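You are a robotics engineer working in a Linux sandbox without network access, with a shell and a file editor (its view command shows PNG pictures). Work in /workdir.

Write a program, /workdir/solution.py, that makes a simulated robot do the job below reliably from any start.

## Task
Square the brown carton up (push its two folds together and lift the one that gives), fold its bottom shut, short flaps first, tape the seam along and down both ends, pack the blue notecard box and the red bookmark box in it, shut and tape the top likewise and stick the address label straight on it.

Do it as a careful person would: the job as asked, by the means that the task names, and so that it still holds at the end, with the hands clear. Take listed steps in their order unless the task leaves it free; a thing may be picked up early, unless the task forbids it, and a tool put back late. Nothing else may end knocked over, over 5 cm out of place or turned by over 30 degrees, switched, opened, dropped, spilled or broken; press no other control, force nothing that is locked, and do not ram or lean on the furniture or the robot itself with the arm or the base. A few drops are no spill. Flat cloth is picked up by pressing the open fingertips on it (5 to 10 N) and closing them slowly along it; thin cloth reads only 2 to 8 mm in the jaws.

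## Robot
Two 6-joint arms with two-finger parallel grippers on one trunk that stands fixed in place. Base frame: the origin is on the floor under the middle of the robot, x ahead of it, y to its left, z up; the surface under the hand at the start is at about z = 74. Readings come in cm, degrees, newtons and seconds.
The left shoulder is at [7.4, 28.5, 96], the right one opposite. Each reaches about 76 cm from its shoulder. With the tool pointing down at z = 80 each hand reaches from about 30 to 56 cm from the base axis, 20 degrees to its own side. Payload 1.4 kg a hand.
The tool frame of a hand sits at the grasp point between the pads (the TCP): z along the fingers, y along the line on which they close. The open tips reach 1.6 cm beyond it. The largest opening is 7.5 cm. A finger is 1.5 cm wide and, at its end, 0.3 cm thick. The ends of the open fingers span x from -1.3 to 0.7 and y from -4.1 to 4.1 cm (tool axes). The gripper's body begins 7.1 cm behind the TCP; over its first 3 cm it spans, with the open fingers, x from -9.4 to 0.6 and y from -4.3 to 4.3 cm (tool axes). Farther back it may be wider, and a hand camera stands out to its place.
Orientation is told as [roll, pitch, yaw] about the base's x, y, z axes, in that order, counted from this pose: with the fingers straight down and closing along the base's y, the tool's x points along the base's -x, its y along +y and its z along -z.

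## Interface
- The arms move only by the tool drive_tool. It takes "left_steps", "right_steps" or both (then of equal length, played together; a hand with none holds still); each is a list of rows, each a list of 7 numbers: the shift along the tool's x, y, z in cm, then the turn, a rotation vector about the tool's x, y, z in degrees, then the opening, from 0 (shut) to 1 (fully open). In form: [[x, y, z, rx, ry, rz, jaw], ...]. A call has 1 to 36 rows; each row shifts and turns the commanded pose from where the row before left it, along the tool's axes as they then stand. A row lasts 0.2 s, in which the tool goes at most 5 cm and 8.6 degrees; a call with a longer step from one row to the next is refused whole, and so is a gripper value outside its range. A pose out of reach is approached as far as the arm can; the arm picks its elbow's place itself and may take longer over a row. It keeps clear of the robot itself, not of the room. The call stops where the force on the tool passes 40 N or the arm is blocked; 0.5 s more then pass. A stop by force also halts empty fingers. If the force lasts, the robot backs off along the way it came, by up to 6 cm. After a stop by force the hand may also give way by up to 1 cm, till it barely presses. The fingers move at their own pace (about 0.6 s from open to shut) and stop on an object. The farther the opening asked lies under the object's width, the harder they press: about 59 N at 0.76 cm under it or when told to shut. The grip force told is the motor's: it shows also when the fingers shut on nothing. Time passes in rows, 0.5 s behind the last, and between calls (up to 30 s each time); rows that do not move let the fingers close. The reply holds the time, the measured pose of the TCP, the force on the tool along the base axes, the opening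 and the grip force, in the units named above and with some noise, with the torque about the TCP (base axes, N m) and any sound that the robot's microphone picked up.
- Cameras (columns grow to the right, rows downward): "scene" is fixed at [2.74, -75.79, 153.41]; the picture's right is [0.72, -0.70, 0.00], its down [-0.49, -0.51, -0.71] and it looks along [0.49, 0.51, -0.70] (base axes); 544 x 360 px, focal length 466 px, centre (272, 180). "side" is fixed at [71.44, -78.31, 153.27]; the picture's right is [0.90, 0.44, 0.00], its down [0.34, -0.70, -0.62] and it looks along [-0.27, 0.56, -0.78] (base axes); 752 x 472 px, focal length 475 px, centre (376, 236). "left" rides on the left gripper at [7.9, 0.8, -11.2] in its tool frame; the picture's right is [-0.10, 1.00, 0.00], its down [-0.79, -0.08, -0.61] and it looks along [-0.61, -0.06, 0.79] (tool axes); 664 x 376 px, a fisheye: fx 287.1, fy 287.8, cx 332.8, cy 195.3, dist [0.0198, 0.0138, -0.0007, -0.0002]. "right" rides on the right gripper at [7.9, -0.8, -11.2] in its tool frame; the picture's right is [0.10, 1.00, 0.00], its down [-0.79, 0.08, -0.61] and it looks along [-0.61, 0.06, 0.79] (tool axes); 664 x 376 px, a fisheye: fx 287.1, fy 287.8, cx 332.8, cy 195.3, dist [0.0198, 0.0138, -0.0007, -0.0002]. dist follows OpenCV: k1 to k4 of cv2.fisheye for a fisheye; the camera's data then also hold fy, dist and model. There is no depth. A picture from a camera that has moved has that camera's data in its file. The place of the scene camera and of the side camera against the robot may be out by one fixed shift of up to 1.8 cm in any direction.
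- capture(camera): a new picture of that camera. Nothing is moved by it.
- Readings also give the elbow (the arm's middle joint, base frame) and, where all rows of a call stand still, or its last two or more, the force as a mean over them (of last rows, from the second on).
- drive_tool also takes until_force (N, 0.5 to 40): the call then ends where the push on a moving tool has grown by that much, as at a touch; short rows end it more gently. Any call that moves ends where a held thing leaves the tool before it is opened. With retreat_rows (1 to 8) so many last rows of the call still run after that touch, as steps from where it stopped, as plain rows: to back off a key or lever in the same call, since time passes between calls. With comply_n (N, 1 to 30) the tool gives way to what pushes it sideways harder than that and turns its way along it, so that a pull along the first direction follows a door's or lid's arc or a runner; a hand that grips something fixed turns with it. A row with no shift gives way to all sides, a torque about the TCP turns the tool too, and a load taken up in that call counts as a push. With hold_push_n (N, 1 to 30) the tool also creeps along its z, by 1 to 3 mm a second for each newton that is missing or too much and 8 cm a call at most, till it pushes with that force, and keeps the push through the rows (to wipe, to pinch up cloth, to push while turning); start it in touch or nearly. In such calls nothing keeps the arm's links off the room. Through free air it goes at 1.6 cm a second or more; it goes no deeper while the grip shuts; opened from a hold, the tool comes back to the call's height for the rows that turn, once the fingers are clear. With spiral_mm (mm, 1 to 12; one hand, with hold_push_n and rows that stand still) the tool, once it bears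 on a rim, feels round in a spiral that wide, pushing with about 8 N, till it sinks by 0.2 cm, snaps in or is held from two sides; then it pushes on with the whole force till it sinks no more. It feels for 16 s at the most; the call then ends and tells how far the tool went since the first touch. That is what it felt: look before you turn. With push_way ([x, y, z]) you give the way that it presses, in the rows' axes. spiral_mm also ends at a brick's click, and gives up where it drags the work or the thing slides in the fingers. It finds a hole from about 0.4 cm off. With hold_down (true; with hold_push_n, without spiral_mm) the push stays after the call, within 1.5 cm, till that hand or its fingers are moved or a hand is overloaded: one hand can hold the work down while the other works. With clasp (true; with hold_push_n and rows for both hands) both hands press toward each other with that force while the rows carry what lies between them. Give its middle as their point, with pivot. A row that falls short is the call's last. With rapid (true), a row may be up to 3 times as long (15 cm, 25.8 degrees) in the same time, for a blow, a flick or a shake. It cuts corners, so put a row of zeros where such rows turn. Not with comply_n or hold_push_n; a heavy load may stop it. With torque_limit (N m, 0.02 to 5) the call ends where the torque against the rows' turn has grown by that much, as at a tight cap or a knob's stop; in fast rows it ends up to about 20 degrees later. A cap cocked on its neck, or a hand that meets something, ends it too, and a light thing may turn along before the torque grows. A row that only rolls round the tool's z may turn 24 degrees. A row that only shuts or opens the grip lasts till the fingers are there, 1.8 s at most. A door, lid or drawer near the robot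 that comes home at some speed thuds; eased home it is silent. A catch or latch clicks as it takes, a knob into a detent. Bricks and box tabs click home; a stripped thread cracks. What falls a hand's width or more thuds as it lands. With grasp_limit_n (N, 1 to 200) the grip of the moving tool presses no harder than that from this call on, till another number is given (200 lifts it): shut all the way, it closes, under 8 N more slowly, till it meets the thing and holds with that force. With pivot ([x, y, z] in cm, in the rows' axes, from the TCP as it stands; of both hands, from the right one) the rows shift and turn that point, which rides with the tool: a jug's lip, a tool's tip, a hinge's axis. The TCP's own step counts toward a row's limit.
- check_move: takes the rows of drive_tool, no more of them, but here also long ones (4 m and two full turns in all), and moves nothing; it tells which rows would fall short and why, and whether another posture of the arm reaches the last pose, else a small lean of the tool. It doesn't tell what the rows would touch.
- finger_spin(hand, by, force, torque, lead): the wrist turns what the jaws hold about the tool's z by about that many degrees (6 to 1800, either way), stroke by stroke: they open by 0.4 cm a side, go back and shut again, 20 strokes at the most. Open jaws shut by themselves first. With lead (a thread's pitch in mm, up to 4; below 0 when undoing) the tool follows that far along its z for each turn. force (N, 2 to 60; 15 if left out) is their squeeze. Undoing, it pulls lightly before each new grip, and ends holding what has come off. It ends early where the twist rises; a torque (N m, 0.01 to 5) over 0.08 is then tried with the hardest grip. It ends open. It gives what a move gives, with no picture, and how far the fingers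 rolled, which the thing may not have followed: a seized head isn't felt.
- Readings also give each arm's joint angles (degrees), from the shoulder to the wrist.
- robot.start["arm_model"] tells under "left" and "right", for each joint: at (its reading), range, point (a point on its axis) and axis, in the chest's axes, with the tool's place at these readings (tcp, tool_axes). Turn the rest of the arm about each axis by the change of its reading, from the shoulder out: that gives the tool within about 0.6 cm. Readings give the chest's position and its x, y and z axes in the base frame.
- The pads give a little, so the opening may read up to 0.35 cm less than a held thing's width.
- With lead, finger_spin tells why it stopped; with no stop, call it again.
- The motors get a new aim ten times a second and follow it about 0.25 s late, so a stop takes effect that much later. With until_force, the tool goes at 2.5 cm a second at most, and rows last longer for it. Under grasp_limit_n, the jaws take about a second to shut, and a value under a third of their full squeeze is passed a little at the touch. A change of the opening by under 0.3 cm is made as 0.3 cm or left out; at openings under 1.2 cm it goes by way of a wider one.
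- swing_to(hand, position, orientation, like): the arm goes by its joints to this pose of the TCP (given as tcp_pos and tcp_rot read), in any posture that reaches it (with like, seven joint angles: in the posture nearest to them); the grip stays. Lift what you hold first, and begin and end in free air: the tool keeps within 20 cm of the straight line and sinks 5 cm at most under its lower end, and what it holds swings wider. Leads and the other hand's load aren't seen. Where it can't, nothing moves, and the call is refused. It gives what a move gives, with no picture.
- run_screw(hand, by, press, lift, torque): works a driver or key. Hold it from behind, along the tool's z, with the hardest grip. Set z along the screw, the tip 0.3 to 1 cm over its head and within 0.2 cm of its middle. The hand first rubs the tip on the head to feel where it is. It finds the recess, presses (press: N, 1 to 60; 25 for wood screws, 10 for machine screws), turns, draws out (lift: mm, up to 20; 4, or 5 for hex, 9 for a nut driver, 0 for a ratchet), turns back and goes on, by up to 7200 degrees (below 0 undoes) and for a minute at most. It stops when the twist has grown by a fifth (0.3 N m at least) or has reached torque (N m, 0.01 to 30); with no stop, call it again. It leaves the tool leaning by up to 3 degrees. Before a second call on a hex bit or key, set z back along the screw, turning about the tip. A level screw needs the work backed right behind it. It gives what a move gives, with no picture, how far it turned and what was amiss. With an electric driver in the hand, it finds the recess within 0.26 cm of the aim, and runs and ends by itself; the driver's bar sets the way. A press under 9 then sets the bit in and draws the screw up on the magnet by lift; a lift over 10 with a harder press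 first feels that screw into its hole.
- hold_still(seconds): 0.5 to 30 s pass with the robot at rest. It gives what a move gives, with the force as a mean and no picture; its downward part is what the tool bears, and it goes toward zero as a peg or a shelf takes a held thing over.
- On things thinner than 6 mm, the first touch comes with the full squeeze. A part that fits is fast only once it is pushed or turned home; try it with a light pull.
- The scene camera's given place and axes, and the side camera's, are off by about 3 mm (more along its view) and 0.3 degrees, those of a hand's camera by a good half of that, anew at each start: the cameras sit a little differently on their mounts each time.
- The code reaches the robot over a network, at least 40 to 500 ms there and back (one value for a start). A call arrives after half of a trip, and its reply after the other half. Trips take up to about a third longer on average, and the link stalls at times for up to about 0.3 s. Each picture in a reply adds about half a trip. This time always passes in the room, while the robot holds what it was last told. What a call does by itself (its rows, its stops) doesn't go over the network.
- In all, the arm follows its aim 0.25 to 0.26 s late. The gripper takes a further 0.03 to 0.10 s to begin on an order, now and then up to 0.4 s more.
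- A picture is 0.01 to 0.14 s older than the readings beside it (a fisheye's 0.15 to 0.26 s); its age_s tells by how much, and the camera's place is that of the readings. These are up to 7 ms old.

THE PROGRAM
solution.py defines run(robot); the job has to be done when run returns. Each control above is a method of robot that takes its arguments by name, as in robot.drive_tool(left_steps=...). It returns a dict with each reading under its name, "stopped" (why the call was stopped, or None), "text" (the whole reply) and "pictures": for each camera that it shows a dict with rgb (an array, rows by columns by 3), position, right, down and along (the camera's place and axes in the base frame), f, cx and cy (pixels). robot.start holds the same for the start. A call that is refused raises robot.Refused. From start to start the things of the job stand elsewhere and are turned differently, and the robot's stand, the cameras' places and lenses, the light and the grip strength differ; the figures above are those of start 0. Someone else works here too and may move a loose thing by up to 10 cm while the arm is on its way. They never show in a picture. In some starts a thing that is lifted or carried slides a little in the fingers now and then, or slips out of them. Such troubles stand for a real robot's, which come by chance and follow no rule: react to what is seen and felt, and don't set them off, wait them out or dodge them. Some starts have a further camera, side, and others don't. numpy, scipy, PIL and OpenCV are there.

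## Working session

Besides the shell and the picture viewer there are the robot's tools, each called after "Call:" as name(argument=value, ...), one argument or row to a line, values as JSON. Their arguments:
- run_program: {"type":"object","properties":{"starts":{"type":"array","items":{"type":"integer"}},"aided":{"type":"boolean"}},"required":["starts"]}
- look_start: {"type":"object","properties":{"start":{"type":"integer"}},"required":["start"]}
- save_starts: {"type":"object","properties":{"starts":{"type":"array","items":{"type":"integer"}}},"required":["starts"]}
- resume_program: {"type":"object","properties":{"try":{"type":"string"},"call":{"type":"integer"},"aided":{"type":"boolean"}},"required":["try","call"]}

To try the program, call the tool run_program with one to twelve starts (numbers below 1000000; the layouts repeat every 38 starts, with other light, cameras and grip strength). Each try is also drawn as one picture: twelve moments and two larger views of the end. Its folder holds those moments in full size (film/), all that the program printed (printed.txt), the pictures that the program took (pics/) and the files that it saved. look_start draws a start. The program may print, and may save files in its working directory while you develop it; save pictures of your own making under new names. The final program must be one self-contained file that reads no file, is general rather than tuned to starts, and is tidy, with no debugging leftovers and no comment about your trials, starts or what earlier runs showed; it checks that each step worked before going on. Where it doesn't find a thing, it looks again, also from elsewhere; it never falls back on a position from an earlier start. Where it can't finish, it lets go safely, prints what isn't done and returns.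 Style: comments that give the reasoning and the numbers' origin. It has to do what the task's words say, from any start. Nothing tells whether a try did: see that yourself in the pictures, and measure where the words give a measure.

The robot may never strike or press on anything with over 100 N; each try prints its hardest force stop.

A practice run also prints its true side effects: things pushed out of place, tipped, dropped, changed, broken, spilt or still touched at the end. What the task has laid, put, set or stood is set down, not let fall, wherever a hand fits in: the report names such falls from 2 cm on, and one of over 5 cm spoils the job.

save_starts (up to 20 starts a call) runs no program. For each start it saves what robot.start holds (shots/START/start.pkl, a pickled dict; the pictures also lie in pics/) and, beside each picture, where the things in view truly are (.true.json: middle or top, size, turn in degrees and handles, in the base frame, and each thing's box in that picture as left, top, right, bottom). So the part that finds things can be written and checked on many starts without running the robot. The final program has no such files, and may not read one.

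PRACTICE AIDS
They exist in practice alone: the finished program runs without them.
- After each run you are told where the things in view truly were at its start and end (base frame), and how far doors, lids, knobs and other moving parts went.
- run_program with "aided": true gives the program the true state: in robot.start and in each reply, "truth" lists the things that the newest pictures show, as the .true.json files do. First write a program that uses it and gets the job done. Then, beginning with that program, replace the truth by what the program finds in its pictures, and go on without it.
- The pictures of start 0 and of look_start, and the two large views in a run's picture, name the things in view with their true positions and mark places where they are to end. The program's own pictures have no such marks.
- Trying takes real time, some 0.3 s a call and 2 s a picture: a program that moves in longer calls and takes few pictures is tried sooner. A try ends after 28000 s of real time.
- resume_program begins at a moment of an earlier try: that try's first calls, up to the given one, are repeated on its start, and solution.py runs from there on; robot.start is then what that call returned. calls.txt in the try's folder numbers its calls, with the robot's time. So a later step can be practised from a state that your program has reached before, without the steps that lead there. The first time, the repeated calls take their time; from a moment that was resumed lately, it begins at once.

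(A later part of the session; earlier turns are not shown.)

```bash
cd /workdir; cat dev/harness.py dev/build.py dev/mock.py dev/lib.py dev/data.py x/e.py; cat /tmp/v1.py
```

```text
# ================= dev harness (never part of the final program) =================
import sys,os,glob,pickle,copy
sys.path.insert(0,'/workdir/dev')
import lib
np.set_printoptions(precision=2,suppress=True,linewidth=170)
LIVE=os.getcwd().startswith('/workdir/runs')
def _plain(a): return {h:(v.place,v.turn,v.jaw,v.force,v.contact) for h,v in a.items()}
class Spy:
    def __init__(s,robot):
        s.robot=robot; s.start=robot.start; s.Refused=robot.Refused; s.T={}; s.arms=None; s.r=robot.start; s.note(robot.start)
    def note(s,r):
        for t in r.get('truth',[]) or []: s.T[t['name']]=t
        if 't' in r: s.r=r
        if LIVE:
            st={} if s.arms is None else {'aim':_plain(s.arms.aim),'command':_plain(s.arms.command),'load':{h:(l.weight,l.centre,l.balls) for h,l in s.arms.load.items()}}
            with open('replies.pkl','ab') as f: pickle.dump(({k:v for k,v in r.items() if k not in('pictures','text')},st),f)
        if r.get('stopped'): print('   STOP',r['stopped'])
        if r.get('heard'): print('   HEARD',r['heard'])
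        for k in r:
            if 'reach' in k or 'short' in k: print('   SHORT',k,r[k])
        return r
    def __getattr__(s,n):
        return lambda **kw:s.note(getattr(s.robot,n)(**kw))
def begin(robot,run=None,jaw=None):
    global S,ARMS
    if LIVE: sys.stdout=open('log.txt','w',buffering=1)
    S=Spy(robot); ARMS=a=Arms(S); S.arms=a
    if run is not None:
        t=robot.start['t']; rs=lib.replies(run)
        start=int(glob.glob(f'/workdir/runs/{run:03d}_*')[0].split('start')[-1]); import json
        old={t['name']:t for f in glob.glob(f'/workdir/shots/{start%38}/pics/*.true.json') for t in json.load(open(f))['things']}
        for r,_ in rs:
            if r.get('t',0)<t+.06: old.update({x['name']:x for x in r.get('truth',[])})
        S.T={**old,**S.T}
        c=[c for r,c in rs if r.get('t') is not None and r['t']<t+0.06 and c][-1]
        if 'aim' in c:
            a.load={h:Load(*v) for h,v in c['load'].items()}
            if not robot.start.get('stopped'):
                a.aim={h:Aim(*v) for h,v in c['aim'].items()}; a.command={h:Aim(*v) for h,v in c['command'].items()}
        else:
            a.aim={h:Aim(*c[h],j) for h,j in zip(HANDS,jaw)}; a.command=dict(a.aim)
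    return a
def cap(*cs):
    for c in cs: p=S.capture(camera=c)['pictures'][c]
    return p
def f1(v): return '['+' '.join(f'{x:.1f}' for x in v)+']'
def tframe():
    """truth: centre, long axis d (right->left wall), n (front->back), u (bottom->top)"""
    g=lambda n:vec(S.T['brown carton '+n]['centre'])
    L,R=g('left wall'),g('right wall'); c=(L+R)/2
    return c,unit(L-R),unit(g('back wall')-c),-unit(S.T['brown carton back wall']['axis'])
def st(tag='',hands=HANDS,carton=True):
    o=tag
    if carton:
        c,d,n,u=tframe(); g=lambda n:f"{S.T['brown carton '+n]['now']:.0f}"
        o+=f" c{f1(c)} hd{heading(d):.0f} dz{d[2]:.2f} th{np.degrees(np.arctan2(-u[2],u@np.cross(d,Z))):.0f} sh{g('left wall')} B:"+','.join(g(w+' bottom flap') for w in('left','right','front','back'))+' T:'+','.join(g(w+' top flap') for w in('left','right','front','back'))
    for h in([hands] if isinstance(hands,str) else hands):
        m=ARMS.measured(h)
        o+=f" {h[0].upper()}{f1(m.tip)} e{f1(m.tip-ARMS.aim[h].tip)} F{f1(S.r[h+'_wrist_force'])} w{S.r[h+'_grip_width']:.1f}"
    print(o)
def things(skip=()):
    """truth boxes of everything but the carton, and the table"""
    o=[Box(vec(60,0,TABLE-5),np.eye(3),vec(42,120,5))]
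    for n,t in S.T.items():
        if n in skip or 'carton' in n and n!='carton leaflet' or 'size' not in t or 'centre' not in t: continue
        if n=='carton leaflet': continue
        o.append(Box(vec(t['centre']),turned(Z*t['yaw']),vec(t['size'])/2+(0,0,.05)))
    return o
def tube():
    c,d,n,u=tframe(); n=unit(np.cross(u,d)); return Box(c,np.c_[d,n,u],vec(10.9,7.6,12.2))
def hinge(n): return vec(S.T['brown carton '+n]['pivot'])
def ang(n): return S.T['brown carton '+n]['now']
def push(h):
    """force that the tool exerts at its tip and the left-over moment, from how far the joints trail the command"""
    m=ARMS.measured(h); q=ARMS.joints(h,m); P=Posture(h,q)
    tau=(ARMS.joints(h,ARMS.command[h])-q)*STIFFNESS
    J=vec([P.torques(e,m.tip) for e in np.eye(3)]).T; w=1/vec(100,100,100,15,15,15)
    return np.linalg.lstsq(J*w[:,None],tau*w,rcond=None)[0]
def fold(H,i,R,phi,jaw,F,r=5.6,down=0):
    """outer pad on a flap hinged at H that folds towards i"""
    side=-np.sign(i@R[:,1])*(jaw*3.75)*Y
    A=tips_at(H+r*(i*sin(phi)+Z*cos(phi))+.2*(Z*sin(phi)-i*cos(phi))-R@side,R,jaw,F*(i*cos(phi)-Z*sin(phi))-Z*down); A.contact=TIP+side
    return A
GUNB=vec([(x,3.45,0,1.8) for x in(-28,-25,-22,-19)]+[(-10+3*cos(k),6.05+3*sin(k),z,2.4) for k in range(0,360,60) for z in(-.8,.8)]+[(-1,1,z,2.2) for z in(-1,1)]+[(-4,1.5,0,2.5),(-16,2.5,0,2.5)])
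GP,GR=lib.grip(1,15,20)
def gunload(gp,gR): return Load(4.3,(vec(-11,5,0)-gp)@gR,np.c_[(GUNB[:,:3]-gp)@gR,GUNB[:,3]])
def gaim(P,G,F=(0,0,0)): return Aim(P+G@GP,G@GR,0,vec(F),-GP@GR)
def gnow():
    m=ARMS.measured('right'); G=m.turn@GR.T; return m.place-G@GP,G
def glog(tag=''):
    P,G=gnow(); t=S.T['red tape gun']
    print(tag,'roller',f1(P),'true-read',f1(vec(t['centre'])-(P+G@vec(-14.3,5.15,0))),'F',f1(S.r['right_wrist_force']),[{k:v for k,v in t.items() if k!='box'} for n,t in S.T.items() if 'tape' in n and n!='red tape gun'] or '')
def gtrue():
    """true roller place and gun axes from centre, handle and tilt"""
    t=S.T['red tape gun']; P,G=gnow(); v=vec(t['handles'][0])-t['centre']
    def res(w):
        R=turned(w)@G; return np.r_[R@vec(-9.34,-1.7,0)-v,(np.degrees(np.arccos(R[2,2]))-t['tilt'])*.1,w*.002]
    R=turned(least_squares(res,np.zeros(3)).x)@G
    return vec(t['centre'])+R@vec(14.3,-5.15,0),R
"""python3 dev/build.py [experiment.py]: solution.py = src/*.py (+ the dev harness and an experiment)"""
import sys,glob
s=''.join(open(f).read() for f in sorted(glob.glob('/workdir/src/*.py')))
open('/workdir/dev/core.py','w').write(s)
if len(sys.argv)>1: s+='\n'+open('/workdir/dev/harness.py').read()+'\n'+open(sys.argv[1]).read()
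open('/workdir/solution.py','w').write(s.rstrip()+'\n')
"""kinematic dry run of solution.py: python3 dev/mock.py START | python3 dev/mock.py rRUN[:idx] | rRUN@t"""
import sys,glob,runpy; sys.path.insert(0,'/workdir/dev')
from lib import *
import lib
class Refused(Exception): pass
class Mock:
    Refused=Refused
    def __init__(s,arg):
        run=arg.startswith('r')
        st=pickle.load(open(f'/workdir/shots/{0 if run else int(arg)%38}/start.pkl','rb'))
        s.kin={h:Kin(st['arm_model'][h]) for h in('left','right')}; s.pics=st['pictures']; cmd=None
        if run:
            a=arg[1:].replace('@',':').split(':'); rs=[(r,c) for r,c in replies(a[0]) if 't' in r]
            if '@' in arg: r,cmd=min(rs,key=lambda x:abs(x[0]['t']-float(a[1])))
            else: r,cmd=rs[int(a[1]) if len(a)>1 else -1]
            st={**st,**r}
        else: st['truth']=[t for f in glob.glob(f'/workdir/shots/{int(arg)%38}/pics/*.true.json') for t in json.load(open(f))['things']]
        s.start=st; s.r=dict(st); s.q={h:A(st[h+'_joint angles'])[IDX] for h in s.kin}; s.n=0; s.rows=0
        s.cmd={h:s.kin[h].fk(s.q[h]) for h in s.kin}
        if cmd: s.cmd={h:cmd.get('command',cmd)[h][:2] for h in s.kin}
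    def rep(s):
        s.n+=1; s.r=dict(s.r); s.r['t']+=1
        for h in s.kin:
            p,R=s.kin[h].fk(s.q[h]); s.r[h+'_tcp_pos']=list(p); s.r[h+'_tcp_rot']=list(R2rpy(R)); s.r[h+'_joint angles']=list(np.insert(s.q[h],2,0))
        s.r['pictures']={}; s.r['stopped']=None; return s.r
    def drive_tool(s,left_steps=None,right_steps=None,rapid=False,**kw):
        s.rows+=len(left_steps or right_steps)
        for h,rows in(('left',left_steps),('right',right_steps)):
            if rows is None: continue
            assert 1<=len(rows)<=36
            p,R=s.cmd[h]
            for r in rows:
                r=A(r); assert np.linalg.norm(r[:3])<=5*(3 if rapid else 1) and np.linalg.norm(r[3:6])<=8.6*(3 if rapid else 1) and 0<=r[6]<=1,r
                p=p+R@r[:3]; R=R@Ro.from_rotvec(r[3:6],degrees=True).as_matrix()
                s.q[h],e=s.kin[h].ik(p,R,s.q[h],0)
                if e>0.3: print('MOCK short',h,p,s.q[h],file=sys.stderr)
            s.r[h+'_grip_width']=7.5*r[6]; s.cmd[h]=(p,R)
        return s.rep()
    def hold_still(s,seconds): return s.rep()
    def capture(s,camera): return {'pictures':{camera:s.pics[camera]},'stopped':None}
if __name__=='__main__':
    os.makedirs('/tmp/mock',exist_ok=True); os.chdir('/tmp/mock')
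    m=Mock(sys.argv[1])
    if '-v' not in sys.argv: sys.stdout=open('/tmp/mock/out.txt','w')
    runpy.run_path('/workdir/solution.py',run_name='sol')['run'](m); print('mock ok',m.n,'calls',m.rows,'rows',file=sys.stderr)
import os, sys, json, pickle, numpy as np, cv2
from scipy.spatial.transform import Rotation as Ro, Slerp
np.set_printoptions(precision=2, suppress=True, linewidth=160)
R0=np.diag([-1.,1,-1])
def A(*a): return np.array(a if len(a)>1 else a[0],float)
def unit(v): v=np.asarray(v,float); return v/np.linalg.norm(v)
def rpy2R(r): return Ro.from_euler('xyz',r,degrees=True).as_matrix()@R0
def R2rpy(R): return Ro.from_matrix(R@R0).as_euler('xyz',degrees=True)
def rot(axis,deg): return Ro.from_rotvec(unit(axis)*np.radians(deg)).as_matrix()
def rv(R): return np.degrees(Ro.from_matrix(R).as_rotvec())
X,Y,Z=np.eye(3)
def frame(z,x=None,y=None):
    z=unit(z)
    if x is not None:
        x=unit(A(x)-z*(z@A(x))); y=np.cross(z,x)
    else:
        y=unit(A(y)-z*(z@A(y))); x=np.cross(y,z)
    return np.c_[x,y,z]
def rodr(k,a):
    K=np.array([[0,-k[2],k[1]],[k[2],0,-k[0]],[-k[1],k[0],0]])
    return np.eye(3)+np.sin(a)*K+(1-np.cos(a))*K@K
IDX=[0,1,3,4,5,6]
class Kin:
    def __init__(s,m):
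        s.at=A(m['at'])[IDX]; s.rng=A(m['range'])[IDX]
        s.pt=A(m['point'])[IDX]+[0,0,96]; s.ax=A(m['axis'])[IDX]; s.ax/=np.linalg.norm(s.ax,axis=1)[:,None]
        s.tcp=A(m['tcp'])+[0,0,96]; s.R=Ro.from_matrix(A(m['tool_axes']).T).as_matrix()
    def fk(s,q,full=False):
        R=np.eye(3); t=np.zeros(3); P=[];AX=[]
        for i in range(6):
            P.append(R@s.pt[i]+t); AX.append(R@s.ax[i])
            Ri=rodr(s.ax[i],np.radians(q[i]-s.at[i]))
            t=t+R@(s.pt[i]-Ri@s.pt[i]); R=R@Ri
        if full: return R@s.tcp+t,R@s.R,A(P),A(AX)
        return R@s.tcp+t,R@s.R
    def jac(s,q):
        p,R,P,AX=s.fk(q,True)
        return p,R,np.r_[np.cross(AX,p-P).T,AX.T]
    def ik(s,p,R,q0,margin=1.,it=60):
        q=A(q0).copy(); W=A(1,1,1,20,20,20)
        for k in range(it):
            pc,Rc,J=s.jac(q)
            e=np.r_[p-pc,np.radians(rv(R@Rc.T))]*W
            if np.linalg.norm(e)<0.01: break
            J=J*W[:,None]
            d=np.degrees(np.linalg.solve(J.T@J+0.5*np.eye(6),J.T@e))
            d*=min(1,20/max(1e-9,abs(d).max()))
            q=np.clip(q+d,s.rng[:,0]+margin,s.rng[:,1]-margin)
        return q,np.linalg.norm(e)
def project(cam,P):
    d=np.atleast_2d(A(P))-cam['position']
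    x,y,z=d@cam['right'],d@cam['down'],d@cam['along']
    if cam.get('model')=='fisheye':
        r=np.hypot(x,y)+1e-12; th=np.arctan2(r,z); k=cam['dist']
        td=th*(1+k[0]*th**2+k[1]*th**4+k[2]*th**6+k[3]*th**8)
        return np.c_[cam['cx']+cam['f']*td*x/r,cam['cy']+cam['fy']*td*y/r]
    return np.c_[cam['cx']+cam['f']*x/z,cam['cy']+cam['f']*y/z]
def rays(cam,uv):
    uv=np.atleast_2d(A(uv))
    x=(uv[:,0]-cam['cx'])/cam['f']; y=(uv[:,1]-cam['cy'])/cam.get('fy',cam['f'])
    if cam.get('model')=='fisheye':
        td=np.hypot(x,y)+1e-12; th=td.copy(); k=cam['dist']
        for _ in range(8): th=td/(1+k[0]*th**2+k[1]*th**4+k[2]*th**6+k[3]*th**8)
        x,y,z=np.sin(th)*x/td,np.sin(th)*y/td,np.cos(th)
    else: z=np.ones_like(x)
    d=np.outer(x,cam['right'])+np.outer(y,cam['down'])+np.outer(z,cam['along'])
    return d/np.linalg.norm(d,axis=1)[:,None]
def onplane(cam,uv,z):
    d=rays(cam,uv); return cam['position']+d*((z-cam['position'][2])/d[:,2])[:,None]
def loadcam(path):
    c=json.load(open(path+'.json'))
    c={k:(A(v) if isinstance(v,list) else v) for k,v in c.items()}
    c['rgb']=cv2.imread(path+'.png')[:,:,::-1].copy(); return c
def warp(cam,o,u,v,w,h,ppc):
    """picture of the plane o+a*u+b*v, a in 0..w (columns), b in 0..h (rows)"""
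    a,b=np.meshgrid(np.arange(int(w*ppc))/ppc,np.arange(int(h*ppc))/ppc)
    P=A(o)+a.reshape(-1,1)*A(u)+b.reshape(-1,1)*A(v)
    m=project(cam,P).reshape(a.shape+(2,)).astype('f4')
    return cv2.remap(cam['rgb'],m[...,0],m[...,1],cv2.INTER_CUBIC)
def save(p,im): cv2.imwrite(p,np.ascontiguousarray(im[:,:,::-1]))
class Bot:
    def __init__(s,robot,model=None):
        s.robot=robot; s.r=robot.start; s.n=0
        model=robot.start.get('arm_model') or pickle.load(open('/workdir/shots/0/start.pkl','rb'))['arm_model']
        s.kin={h:Kin(model[h]) for h in('left','right')}
        s.cmd={h:s.pose(h) for h in s.kin}
        s.jaw={h:min(1,s.r[h+'_grip_width']/7.5) for h in s.kin}
        s.T={}; s.upd(s.r)
    def upd(s,r):
        for t in r.get('truth',[]): s.T[t['name']]=t
        if 't' in r: s.r=r
        if os.getcwd().startswith('/workdir/runs'):
            with open('replies.pkl','ab') as f: pickle.dump(({k:v for k,v in r.items() if k not in('pictures','text')},dict(s.cmd)),f)
        return r
    def pose(s,h): return A(s.r[h+'_tcp_pos']),rpy2R(s.r[h+'_tcp_rot'])
    def q(s,h): return A(s.r[h+'_joint angles'])[IDX]
    def cap(s,c): return s.upd(s.robot.capture(camera=c))['pictures'][c]
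    def show(s,tag='',hands=('left','right')):
        for h in hands:
            r=s.r; print(f"{tag} t={r['t']} {h[0]} p={A(r[h+'_tcp_pos'])} r={A(r[h+'_tcp_rot'])} err={s.pose(h)[0]-s.cmd[h][0]} F={A(r[h+'_wrist_force'])} w={r[h+'_grip_width']} q={s.q(h)}", r['stopped'] or '')
    def swing(s,h,p,R,like=None):
        kw={} if like is None else {'like':[float(v) for v in np.insert(like,2,0)]}
        s.upd(s.robot.swing_to(hand=h,position=[float(v) for v in p],orientation=[float(v) for v in R2rpy(R)],**kw))
        s.cmd[h]=(A(p),R); return s.r
    def path(s,paths,step=3.,turn=7.,**kw):
        """paths: hand -> list of (p,R[,jaw]); lists of equal length are played together"""
        hs=list(paths); n=len(paths[hs[0]]); seq={h:[] for h in hs}
        cur={h:(s.cmd[h][0],s.cmd[h][1],s.jaw[h]) for h in hs}
        for i in range(n):
            nxt={h:(A(paths[h][i][0]),paths[h][i][1],paths[h][i][2] if len(paths[h][i])>2 else cur[h][2]) for h in hs}
            k=max(1,max(int(np.ceil(max(np.linalg.norm(nxt[h][0]-cur[h][0])/step,np.linalg.norm(rv(cur[h][1].T@nxt[h][1]))/turn)-1e-6)) for h in hs))
            for h in hs:
                w=Ro.from_matrix(cur[h][1].T@nxt[h][1]).as_rotvec()
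                for j in range(1,k+1):
                    seq[h].append((cur[h][0]+(nxt[h][0]-cur[h][0])*j/k,cur[h][1]@Ro.from_rotvec(w*j/k).as_matrix(),nxt[h][2]))
            cur=nxt
        N=len(seq[hs[0]])
        for h in hs:
            q=s.q(h)
            for i,(p2,R2,j) in enumerate(seq[h]):
< truncated lines 271-290 >
...0.79])}
def view_pose(b,h,campos,target,rolls=range(-180,180,15),q0=None,a=None):
    """tool pose that puts the hand camera at campos, looking at target; best roll by joint margins"""
    k=b.kin[h]; al=unit(A(target)-A(campos)); best=None
    a=unit([-0.25,0,0.97]) if a is None else a; F=frame(a,y=Y)
    base=frame(al,y=np.cross(Z,al) if abs(al[2])<0.99 else Y)
    for r in rolls:
        R=rot(al,r)@base@F.T; p=A(campos)-R@CAMP[h]
        sh=A(6,30 if h=='left' else -30); az=np.degrees(np.arctan2(p[1]-sh[1],p[0]-sh[0]))*(-1 if h=='left' else 1)
        q,e=k.ik(p,R,A(az,20,90,20,90,0))
        if e<0.05:
            m=np.minimum(q-k.rng[:,0],k.rng[:,1]-q).min()
            sc=min(m,20)-abs(r)*0.05
            if best is None or sc>best[0]: best=(sc,p,R,q,r)
    return best
def look(cam,target,fov,n=400,up=Z):
    """pinhole re-rendering of a picture, centred on target"""
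    al=unit(A(target)-cam['position']); r=unit(np.cross(al,up)); d=np.cross(al,r)
    w=2*np.tan(np.radians(fov/2))
    return warp(cam,cam['position']+al-(r+d)*w/2,r,d,w*1.0001,w*1.0001,n/w)[:n,:n]
def tile(ims,nc):
    h=max(i.shape[0] for i in ims); w=max(i.shape[1] for i in ims); nr=-(-len(ims)//nc)
    o=np.zeros((h*nr,w*nc,3),'u1')
    for k,i in enumerate(ims): o[k//nc*h:k//nc*h+i.shape[0],k%nc*w:k%nc*w+i.shape[1]]=i
    return o
def pics(run,cam='*'):
    import glob
    d=sorted(glob.glob(f'/workdir/runs/{int(run):03d}_*'))[0]
    return [loadcam(f[:-4]) for f in sorted(glob.glob(f'{d}/pics/[0-9]*_{cam}.png'))]
def cart(b,tag=''):
    o=[]
    for n in('right wall','left wall','back wall','left bottom flap','right bottom flap','front bottom flap','back bottom flap','left top flap','right top flap','front top flap','back top flap'):
        t=b.T.get('brown carton '+n)
        o.append(''.join(w[0] for w in n.split())+'='+(f"{t['now']:.0f}" if t else '?'))
    t=b.T.get('brown carton',{})
    print(tag,' '.join(o),t.get('centre'),t.get('yaw'),t.get('tilt'))
SH={'left':A(6,30,96),'right':A(6,-30,96)}
def seed(h,p):
    az=np.degrees(np.arctan2(p[1]-SH[h][1],p[0]-SH[h][0]))*(-1 if h=='left' else 1)
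    return A(az,40,80,30,90,0)
def dirv(az,tilt):
    """tool z: heading az (deg from +x), tilt from straight down"""
    a,t=np.radians([az,tilt]); return A(np.sin(t)*np.cos(a),np.sin(t)*np.sin(a),-np.cos(t))
def tool(az,tilt,roll=0):
    """fingers heading az, tilted from straight down; roll 0: camera under/behind, jaws closing level"""
    return rot(Z,az)@rot(Y,-tilt)@R0@rot(Z,roll)
def solve(b,h,p,R):
    k=b.kin[h]; best=None
    for r6 in(0,80,-80):
        q0=seed(h,p); q0[5]=r6
        q,e=k.ik(A(p),R,q0)
        if e<0.05: return q
    return None
def tip(p,R,d=1.6): return A(p)-R[:,2]*d
def sw(b,h,p,R):
    q=solve(b,h,p,R)
    if q is None: raise Exception(f'no ik {h} {p}')
    return b.swing(h,p,R,q)
def quiet():
    sys.stdout=open('log.txt','w',buffering=1)
def sh(b,tag=''):
    o=tag
    for h in('left','right'):
        r=b.r; p,R=b.pose(h); f=lambda v:'['+' '.join(f'{x:.1f}' for x in v)+']'
        o+=f" {h[0].upper()} tip{f(p+R[:,2]*1.6)} e{f(p-b.cmd[h][0])} de{f(rv(R@b.cmd[h][1].T))} F{f(r[h+'_wrist_force'])} w{r[h+'_grip_width']:.1f}"
    print(o,b.r['stopped'] or '')

def replies(run):
    import glob
    d=sorted(glob.glob(f'/workdir/runs/{int(run):03d}_*'))[0]; o=[]
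    with open(d+'/replies.pkl','rb') as f:
        while True:
            try: o.append(pickle.load(f))
            except EOFError: return o
KP=A(80,80,80,10.3,10.3,10.3)
def loaded(b,h,p,R,F,at=None):
    """the command that leaves the tool at p,R while it presses with F (N, base) at the point at"""
    k=b.kin[h]; q,e=k.ik(A(p),R,b.q(h)); _,_,J=k.jac(q)
    at=p+R[:,2]*1.6 if at is None else at
    tau=(J[:3].T@A(F)+J[3:].T@np.cross(at-p,A(F)))/100
    return k.fk(q+np.degrees(tau/KP))
def follow(b,h,p,R,gain=1.):
    """command that reaches p,R if the present load stays"""
    k=b.kin[h]; qm,_=k.ik(*b.pose(h),b.q(h)); qc,_=k.ik(*b.cmd[h],qm); qd,e=k.ik(A(p),R,qm)
    return k.fk(qd+(qc-qm)*gain)
def resume(robot,run,idx=-1,jaw=None):
    """Bot for a resumed try: commanded poses as they stood at reply idx of that run"""
    quiet(); b=Bot(robot); rs=replies(run)
    t=robot.start.get('t')
    m=[c for r,c in rs if t is not None and r.get('t') is not None and abs(r['t']-t)<0.06]
    b.cmd=dict(m[-1] if m else rs[idx][1])
    if jaw: b.jaw=dict(zip(('left','right'),jaw))
    return b
LO=A(-148,-88,2,-88,2,-118); HI=A(173,118,175,88,178,118)
def aik(h,p,R):
    """closed-form joints (deg) and the least margin to a limit (deg; negative = out of reach)"""
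    s=1 if h=='right' else -1
    W=A(p)-16.6*R[:,2]-4.46*R[:,0]-A(6,-30*s,96)
    a=np.arctan2(W[1],W[0]); e=A(np.cos(a),np.sin(a),0); n=A(-e[1],e[0],0)
    z=R[:,2]; ph=np.arctan2(z@e,-z[2]); link=e*np.sin(ph)-Z*np.cos(ph)
    q5=np.arcsin(np.clip(z@n,-1,1))
    r=np.hypot(W[0],W[1])-2-7.42*np.sin(ph); hgt=W[2]+7.42*np.cos(ph); d=np.hypot(r,hgt)
    c=(d*d-26.4**2-25.23**2)/(2*26.4*25.23); el=np.arccos(np.clip(c,-1,1))
    q2=np.arctan2(r,hgt)-np.arctan2(25.23*np.sin(el),26.4+25.23*np.cos(el))
    x0=-(e*np.cos(ph)+Z*np.sin(ph)); y0=np.cross(z,x0)
    q6=np.arctan2(R[:,0]@y0,R[:,0]@x0)
    q=np.degrees([s*a,q2,el,0,-s*q5,s*q6]); q[2]+=13.76; q[3]=179.9-np.degrees(ph)-q[1]-q[2]; q[4]+=90
    m=min((q-LO).min(),(HI-q).min(),(51.63-d)*4)
    return q,m
def sw(b,h,p,R):
    q,m=aik(h,p,R)
    if m<0: raise Exception(f'no ik {h} {p} {q}')
    return b.swing(h,p,R,q)
def grip(g,a,back=20):
    a=np.radians(a); z=A(np.sin(a),0,-np.cos(a)); x=A(np.cos(a),0,np.sin(a))*(1 if g else -1)
    return A(-back,3.45,0),frame(z,x=x)
def gunR(d,lam):
    l=np.radians(lam); x=-(Z*np.cos(l)+d*np.sin(l)); y=Z*np.sin(l)-d*np.cos(l)
    return np.c_[x,y,np.cross(x,y)]
def gun(b,tag=''):
    t=b.T.get('red tape gun',{}); print(tag,'gun',t.get('centre'),t.get('yaw'),t.get('tilt'),t.get('handles'),[ {k:v for k,v in t.items() if k!='box'} for n,t in b.T.items() if 'tape' in n and n!='red tape gun'])
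def s1(b,h,tag=''):
    r=b.r; p,R=b.pose(h); f=lambda v:'['+' '.join(f'{x:.1f}' for x in v)+']'
    print(f"{tag} {h[0].upper()} p{f(p)} e{f(p-b.cmd[h][0])} de{f(rv(R@b.cmd[h][1].T))} F{f(r[h+'_wrist_force'])} T{A(r[h+'_wrist_torque'])} w{r[h+'_grip_width']:.1f}",r['stopped'] or '',r.get('sound') or '')
def jpath(b,h,p,R,n=None):
    q0=aik(h,*b.cmd[h])[0]; q1,m=aik(h,p,R)
    if m<0: raise Exception(f'no ik {h} {p} {q1}')
    n=n or int(abs(q1-q0).max()/5)+1
    return [b.kin[h].fk(q0+(q1-q0)*i/n) for i in range(1,n)]+[(p,R)]
def loads(b,h,p,R,FF):
    """command that leaves the tool at p,R while it exerts the forces F at the points at"""
    k=b.kin[h]; q,e=k.ik(A(p),R,aik(h,p,R)[0]); _,_,J=k.jac(q)
    tau=sum(J[:3].T@A(F)+J[3:].T@np.cross(at-p,A(F)) for F,at in FF)/100
    return k.fk(np.clip(q+np.degrees(tau/KP),LO+1.5,HI-1.5))
class Gun:
    def __init__(s,b,a=15,back=20): s.b=b; s.gp,s.gR=grip(1,a,back)
    def cmd(s,P,G,F=(0,0,0)):
        return loads(s.b,'right',P+G@s.gp,G@s.gR,[(Z*4.3,P+G@A(-11,5,0)),(A(F),P)])
    def now(s):
        p,R=s.b.pose('right'); G=R@s.gR.T; return p-G@s.gp,G
    def log(s,tag=''):
        P,G=s.now(); r=s.b.r; t=s.b.T['red tape gun']
        print(tag,'roller',P,'nose',G[:,0],'F',A(r['right_wrist_force']),'T',A(r['right_wrist_torque']),r['stopped'] or '',r.get('sound') or '','| true',A(t['centre'])-(P+G@A(-14.3,5.15,0)),A(t['handles'][0])-(P+G@A(-23.6,3.45,0)))
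def claspP(h,c,hd,beta,tilt,half=10.6):
    s=1 if h=='right' else -1
    d=rot(Z,hd)@X
    R=rot(Z,hd-90)@rot(Y,-tilt)@rot(X,s*beta)@R0
    return tip(A(c)-d*s*half,R),R,d*s
def both(f): return {h:f(h) for h in('left','right')}
def turn(b,c0,hd0,c1,hd1,lo,hi,t0=65,t1=-20,F=8,beta=45,gap=1.5):
    """lo: (forward, down) extents of the carton from the clasp line before the turn"""
    c0=A(c0); c1=A(c1)
    def cm(h,c,hd,t,F,half=10.6,w=0):
        p,R,n=claspP(h,c,hd,beta,t,half); return loads(b,h,p,R,[(n*F+Z*w,p+R[:,2]*1.6)])+(0,)
    for h in('left','right'):
        p,R,_=cm(h,c0+Z*8,hd0,t0-15,0,16); sw(b,h,p,R)
    b.path(both(lambda h:[cm(h,c0,hd0,t0,0,13),cm(h,c0,hd0,t0,0,10.6)]),step=2); sh(b,'touch'); cart(b)
    b.path(both(lambda h:[cm(h,c0,hd0,t0,F)]),step=.7); sh(b,'squeeze'); cart(b)
    def way(h):
        o=[cm(h,c0+Z*gap,hd0,t0,F,w=.5)]
        for k in np.linspace(0,1,10)[1:]:
            th=np.radians(k*90); c=c0+(c1-c0)*k; c[2]=74+gap+lo[0]*np.sin(th)+lo[1]*np.cos(th)
            o.append(cm(h,c,hd0+(hd1-hd0)*k,t0+(t1-t0)*k,F,w=.5))
        return o
    b.path(both(way),step=2,turn=5); sh(b,'turned'); cart(b); b.cap('side')
    b.path(both(lambda h:[cm(h,c1-Z*.3,hd1,t1,F)]),step=.7); sh(b,'down'); cart(b)
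    b.path(both(lambda h:[cm(h,c1,hd1,t1,0),cm(h,c1,hd1,t1,0,14)]),step=1); sh(b,'free'); cart(b)
def cframe(b):
    """centre and axes (d: right->left wall, n: front->back wall, u: top->bottom flaps) from the truth"""
    g=lambda n:A(b.T['brown carton '+n]['centre'])
    L,Rr=g('left wall'),g('right wall'); c=(L+Rr)/2
    return c,unit(L-Rr),unit(g('back wall')-c),-unit(b.T['brown carton back wall']['axis'])
def rel(b,tag=''):
    c,d,n,u=cframe(b); o=f"{tag} c{c} d{d} u{u} sh={b.T['brown carton left wall']['now']:.0f}"
    for h,w in(('left','left wall'),('right','right wall')):
        p,R=b.pose(h); e=p+R[:,2]*1.6-A(b.T['brown carton '+w]['centre']); o+=f" {h[0].upper()}{A(e@d,e@n,e@u)} F{A(b.r[h+'_wrist_force'])}"
    print(o,b.r['stopped'] or '')
def claspQ(h,c,hd,beta,tilt,half=10.6):
    s=1 if h=='right' else -1; d=rot(Z,hd)@X; be=np.radians(beta)
    R=rot(Z,hd-90)@rot(Y,-tilt)@frame(A(0,s*np.sin(be),-np.cos(be)),x=Y*s)
    return tip(A(c)-d*s*half,R)-R[:,0]*.7,R,d*s
def sw(b,h,p,R,jaw=None):
    pa=jpath(b,h,p,R)
    if jaw is not None: pa=[a+(jaw,) for a in pa]
    return b.path({h:pa},step=4.5,turn=8.4)
def cart_axes(hd,th):
    """d (long axis, to the left), o (toward the open end that is pinched), n (toward the pinched flap) for a tube tipped th from lying"""
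    M=rot(Z,hd-90)@rot(Y,th); return M@Y,M@-X,M@Z
def pinchP(h,c,hd,th,gam,depth=2.5,s=0):
    d,o,n=cart_axes(hd,th); k=1 if h=='right' else -1; g=np.radians(gam)
    R=frame(-o*np.cos(g)+d*k*np.sin(g),x=-d*k)
    return tip(A(c)+o*(12.2-depth)+n*7.2+d*s,R),R
def pinchP(h,c,hd,th,gam,tt=None,depth=2.5,s=0):
    d,o,n=cart_axes(hd,th); k=1 if h=='right' else -1; g=np.radians(gam)
    o2=cart_axes(hd,th if tt is None else tt)[1]
    R=frame(-o2*np.cos(g)+d*k*np.sin(g),x=-d*k)
    return tip(A(c)+o*(12.2-depth)+n*7.2+d*s,R),R
def st(b,tag='',h=None):
    c,d,n,u=cframe(b); g=lambda n:f"{b.T['brown carton '+n]['now']:.0f}"
    o=f"{tag} c{c} hd{np.degrees(np.arctan2(d[1],d[0])):.0f} dz{d[2]:.2f} th{np.degrees(np.arctan2(-u[2],u@np.cross(d,Z))):.0f} sh{g('left wall')} B:"+','.join(g(w+' bottom flap') for w in('left','right','front','back'))+' T:'+','.join(g(w+' top flap') for w in('left','right','front','back'))
    for k in([h] if h else('left','right')):
        p,R=b.pose(k); f=lambda v:'['+' '.join(f'{x:.1f}' for x in v)+']'
        o+=f" {k[0].upper()}{f(p+R[:,2]*1.6)} F{f(b.r[k+'_wrist_force'])} w{b.r[k+'_grip_width']:.1f}"
    print(o,b.r['stopped'] or '',b.r.get('sound') or '')
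def reps(d):
    o=[]
    with open(d+'/replies.pkl','rb') as f:
        while True:
            try:o.append(pickle.load(f))
            except EOFError: return o
def shots(d):
    """(camera name, picture, last reading, truth dict) for each capture of a run folder"""
    import glob
    fs=[f for f in sorted(glob.glob(d+'/pics/[0-9]*.png')) if '/000_' not in f]; o=[]; T={}; last=None
    for r,c in reps(d):
        T={**T,**{t['name']:t for t in r.get('truth',[]) or []}}
        if 't' in r: last=r; continue
        f=fs[len(o)]; o.append((f.split('_')[-1][:-4],loadcam(f[:-4]),last,T))
    return o
"""calibrated survey views of saved runs"""
import sys,pickle,glob,os,json; sys.path.insert(0,'/workdir/dev')
from core import *
import lib
np.set_printoptions(precision=2,suppress=True,linewidth=170)
class Fake:
    def __init__(s,start): s.start=pickle.load(open(f'/workdir/shots/{start%38}/start.pkl','rb'))
def survey(d):
    start=int(d.split('start')[-1]); f=d+'/cal.pkl'
    r=Fake(start); a=Arms(r); e=Eyes(r,a)
    if os.path.exists(f): T,V,a.mount,e.seat=pickle.load(open(f,'rb'))
    else: T,V,e.told=pickle.load(open(d+'/views.pkl','rb'))
    W=[]
    for v in V: w=View.__new__(View); w.__dict__.update(v); W.append(w)
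    if not os.path.exists(f):
        e.seat=dict(e.told); calibrate(e,W); pickle.dump((T,[w.__dict__ for w in W],a.mount,e.seat),open(f,'wb'))
    for w in W: table_in(w)
    return T,W,e

def overlay(sights,thing,k=1):
    o=[]
    for s in sights:
        im=np.clip(s.colours,0,255).astype('u1'); vt=np.stack([np.clip(-s.votes,0,1)*160,np.clip(s.votes,0,1)*200,(s.votes==0)*120],-1).astype('u1')
        cs,_=cv2.findContours(s.cover(thing.parts()),cv2.RETR_LIST,cv2.CHAIN_APPROX_NONE)
        cv2.drawContours(im,cs,-1,(0,255,255),1); cv2.drawContours(vt,cs,-1,(255,255,255),1)
        o+=[cv2.resize(x,(int(220*k),)*2) for x in(im,vt)]
    return o
def run(robot):
    a=begin(robot); eyes=Eyes(S,a)
    W=[on_table((60,0),0,(84,240,9)),on_table((85,0),0,(36,240,32))]
    def park(h): P=Posture(BELIEVED[h],vec(-50,-20,125,75,0,0)*MIRROR[h]); a.travel(h,Aim(P.place,P.turn,0),W)
    park('left'); V=[]
    for h in('right','left'):
        for q in SURVEY:
            P=Posture(BELIEVED[h],q*MIRROR[h]); a.travel(h,Aim(P.place,P.turn,0),W); S.hold_still(seconds=.5); V.append(eyes.take(h))
        park(h)
    V+=[eyes.take(c) for c in eyes.fixed]
    if LIVE: pickle.dump((S.T,[v.__dict__ for v in V],eyes.told),open('views.pkl','wb'))
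    print(calibrate(eyes,V)); print(a.mount)
import sys,time; sys.path.insert(0,'/workdir/dev')
from data import *
def sights(V,thing,r,others,n=5):
    S=[Sight(v,thing.place,r,thing.material,others) for v in V if (thing.place-v.place)@v.turn[:,2]>0]
    S.sort(key=lambda s:-s.weight*np.abs(s.votes[s.cover(thing.parts())>0]).sum()); return S[:n]
ims=[]
for d in sorted(glob.glob('runs/054_*')):
    T,V,e=survey(d); known=[]; print(d)
    for proto,r,n in((GUN,20,'red tape gun'),(GOODS[0],9,'blue notecard box'),(GOODS[1],9,'red bookmark box'),(LABEL,9,'address label'),(lying_carton((0,0),0,FLAT),25,'brown carton')):
        t0=time.time(); c=search_plan(V,proto,known); S=sights(V,c,r,known); t1=time.time()
        f=best_fit(S,c.slid,vec(1,1,5)); t=T[n]; tc=vec(t['centre']); ty=t['yaw']
        extra=''
        if 'carton' in n:
            g=best_fit(S,c.slid((0,0,180)).slid,vec(1,1,5)); sc=[sum(s.score(x.parts()) for s in S) for x in(f,g)]; extra=vec(sc); f=(f,g)[np.argmax(sc)]
            tc=tc+7.2*level(ty); ty+=180
        print(f'  {n:18}',(f.place-tc)[:2],'yaw %.1f'%wrap(f.yaw-ty,360 if 'gun' in n or 'carton' in n else 180),vec(agreement(S,f.parts())),'t %.1f %.1f'%(t1-t0,time.time()-t1),extra)
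        known.append(f)
        if d[-2:]in('18',): ims+=overlay(S[:3],f)
lib.save('v/a.png',lib.tile(ims,6))
```

```bash
cd /workdir; for r in 017 021 025 032; do echo "#### $r"; sed -n '/^def run/,$p' runs/${r}_*/solution.py | cut -c1-260; done
```

```text
#### 017
def run(robot):
    quiet(); b=Bot(robot)
    c=A(b.T['brown carton']['centre']); c[2]=0; yaw=b.T['brown carton']['yaw']; v=rot(Z,yaw)@X
    sw(b,'left',A(30,25,100),tool(0,20))
    R=tool(0,10); b.go('right',jaw=1); m=c+v*7.2
    sw(b,'right',tip(m+Z*82,R),R); b.go('right',tip(m+Z*73,R),step=1.5); sh(b)
    b.go('right',tip(m+Z*73+A(-3,9,0),R),step=1); sh(b); cart(b); b.go('right',b.cmd['right'][0]+Z*10)
    sw(b,'right',A(40,-25,90),R)
    c=A(b.T['brown carton']['centre']); c[2]=0; yaw=b.T['brown carton']['yaw']; v=rot(Z,yaw)@X
    RL=tool(yaw,33,-90); RR=tool(yaw+160,35,90)
    b.path({'left':[(*b.cmd['left'],0)],'right':[(*b.cmd['right'],0.13)]})
    PL=c-v*10.5; PR=c+v*24.9
    sw(b,'left',tip(PL-v*2+Z*82,RL),RL)
    sw(b,'right',tip(PR+v*3+Z*79,RR),RR)
    b.path({'left':[(tip(PL-v*1.5+Z*73.8,RL),RL)],'right':[(tip(PR+v*2+Z*74,RR),RR)]},step=1); sh(b)
    zl=(b.pose('left')[0]+RL[:,2]*1.6)[2]; zr=(b.pose('right')[0]+RR[:,2]*1.6)[2]
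    b.cap('left'); b.cap('right')
    b.path({'left':[loaded(b,'left',tip(PL+Z*zl,RL),RL,v*2-Z*2)],'right':[loaded(b,'right',tip(PR+Z*zr,RR),RR,-v*2-Z*2)]},step=.5); sh(b)
    for i,(F,dz) in enumerate([(4,0),(6,0),(9,0),(12,0),(12,.5),(12,1),(12,1.5),(14,1.5),(16,1.5),(18,1.5),(20,1.5),(22,1.5),(24,1.5)]):
        pl=tip(PL+Z*zl,RL); pr=tip(PR+Z*(zr+dz),RR)
        b.path({'left':[loaded(b,'left',pl,RL,v*F-Z*(2+.1*F))],'right':[loaded(b,'right',pr,RR,-v*F-Z*(2 if dz==0 else -.5))]},step=0.7,turn=2); sh(b,str(F)); cart(b)
        if i==3: b.cap('left'); b.cap('right')
        if b.T['brown carton right wall']['now']>10 or (b.pose('left')[0]-pl)@v>3: break
    b.cap('side'); b.cap('left'); b.cap('right')
#### 021
def run(robot):
    b=resume(robot,19,jaw=(0,.13)); cart(b); sh(b)
    c=A(b.T['brown carton']['centre']); c[2]=0; yaw=b.T['brown carton']['yaw']; v=rot(Z,yaw)@X
    H2=c+v*10.5+Z*74.35
    arc=lambda t,r=14.4: H2+r*(v*np.cos(np.radians(t))+Z*np.sin(np.radians(t)))
    def step(t,tilt,F):
        R=tool(yaw+160,tilt,90)
        b.path({'right':[loaded(b,'right',tip(arc(t,14.2)-v*.3,R),R,-Z*F-v*1)]},step=0.8,turn=3); sh(b,str(t)); cart(b)
    step(90,45,5)
    p,R=b.cmd['left']; b.path({'left':[(p-v*3+Z*3,R),(p-v*8+Z*16,R)]})
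    for t,ti,F in((100,40,5),(110,35,5),(120,30,4),(130,30,3),(140,30,3)): step(t,ti,F)
    b.cap('side')
    for t,ti,F in((130,30,1),(120,30,0),(110,30,0),(100,30,0)): step(t,ti,F)
    p,R=b.cmd['right']; b.go('right',p+Z*5,step=1); cart(b)
    b.cap('side')
#### 025
def run(robot):
    b=resume(robot,21,jaw=(0,.13)); cart(b)
    c=A(b.T['brown carton']['centre']); hd=b.T['brown carton']['yaw']+180; d=rot(Z,hd)@X
    p,R=b.cmd['right']; b.go('right',p-d*14+Z*3)
    turn(b,A(c[0],c[1],81.4)-d*.7,hd,(40,-12,86.2),90,(12.2,7.4),0,68,-15)
    b.cap('side'); b.cap('scene'); cart(b)
#### 032
def run(robot):
    a=begin(robot,25,(0,0)); h='left'; st('',h)
    W=things()+[tube()]
    a.travel('right',Aim(vec(36,-38,100),pointing(0,20)),W)
    c0=vec(45.75,-1.6,81.6); hd0=98; c1=vec(43,-14,86.2); hd1=100
    p=pinch(h,c0,hd0,0,55,20); o=lib.cart_axes(hd0,0)[1]
    pre=replace(p.shifted(o*5.5+Z*1.5),jaw=.5)
    print(a.clearance(h,a.joints(h,pre),W,.5),a.clearance(h,a.joints(h,pre),[],.5),a.clearance(h,a.joints(h,p),[],.5))
    a.travel(h,pre,W); st('pre',h); a.move(left=p); st('at',h); a.grip(h,0); st('shut',h); cap('side')
    for k in np.linspace(0,1,7)[1:]:
        th=k*90; c=c0+(c1-c0)*k; c[2]=75.5+12.2*sin(th)+7.4*cos(th)
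        a.move(left=pinch(h,c,hd0+(hd1-hd0)*k,th,55,20+k*68),turn=5); st(f'{k:.1f}',h)
    cap('side')
    a.move(left=pinch(h,c1-Z*.3,hd1,90,55,88),step=1); st('down',h)
    a.grip(h,.5); a.move(left=a.aim[h].backed(6)); st('free',h); cap('side')
```

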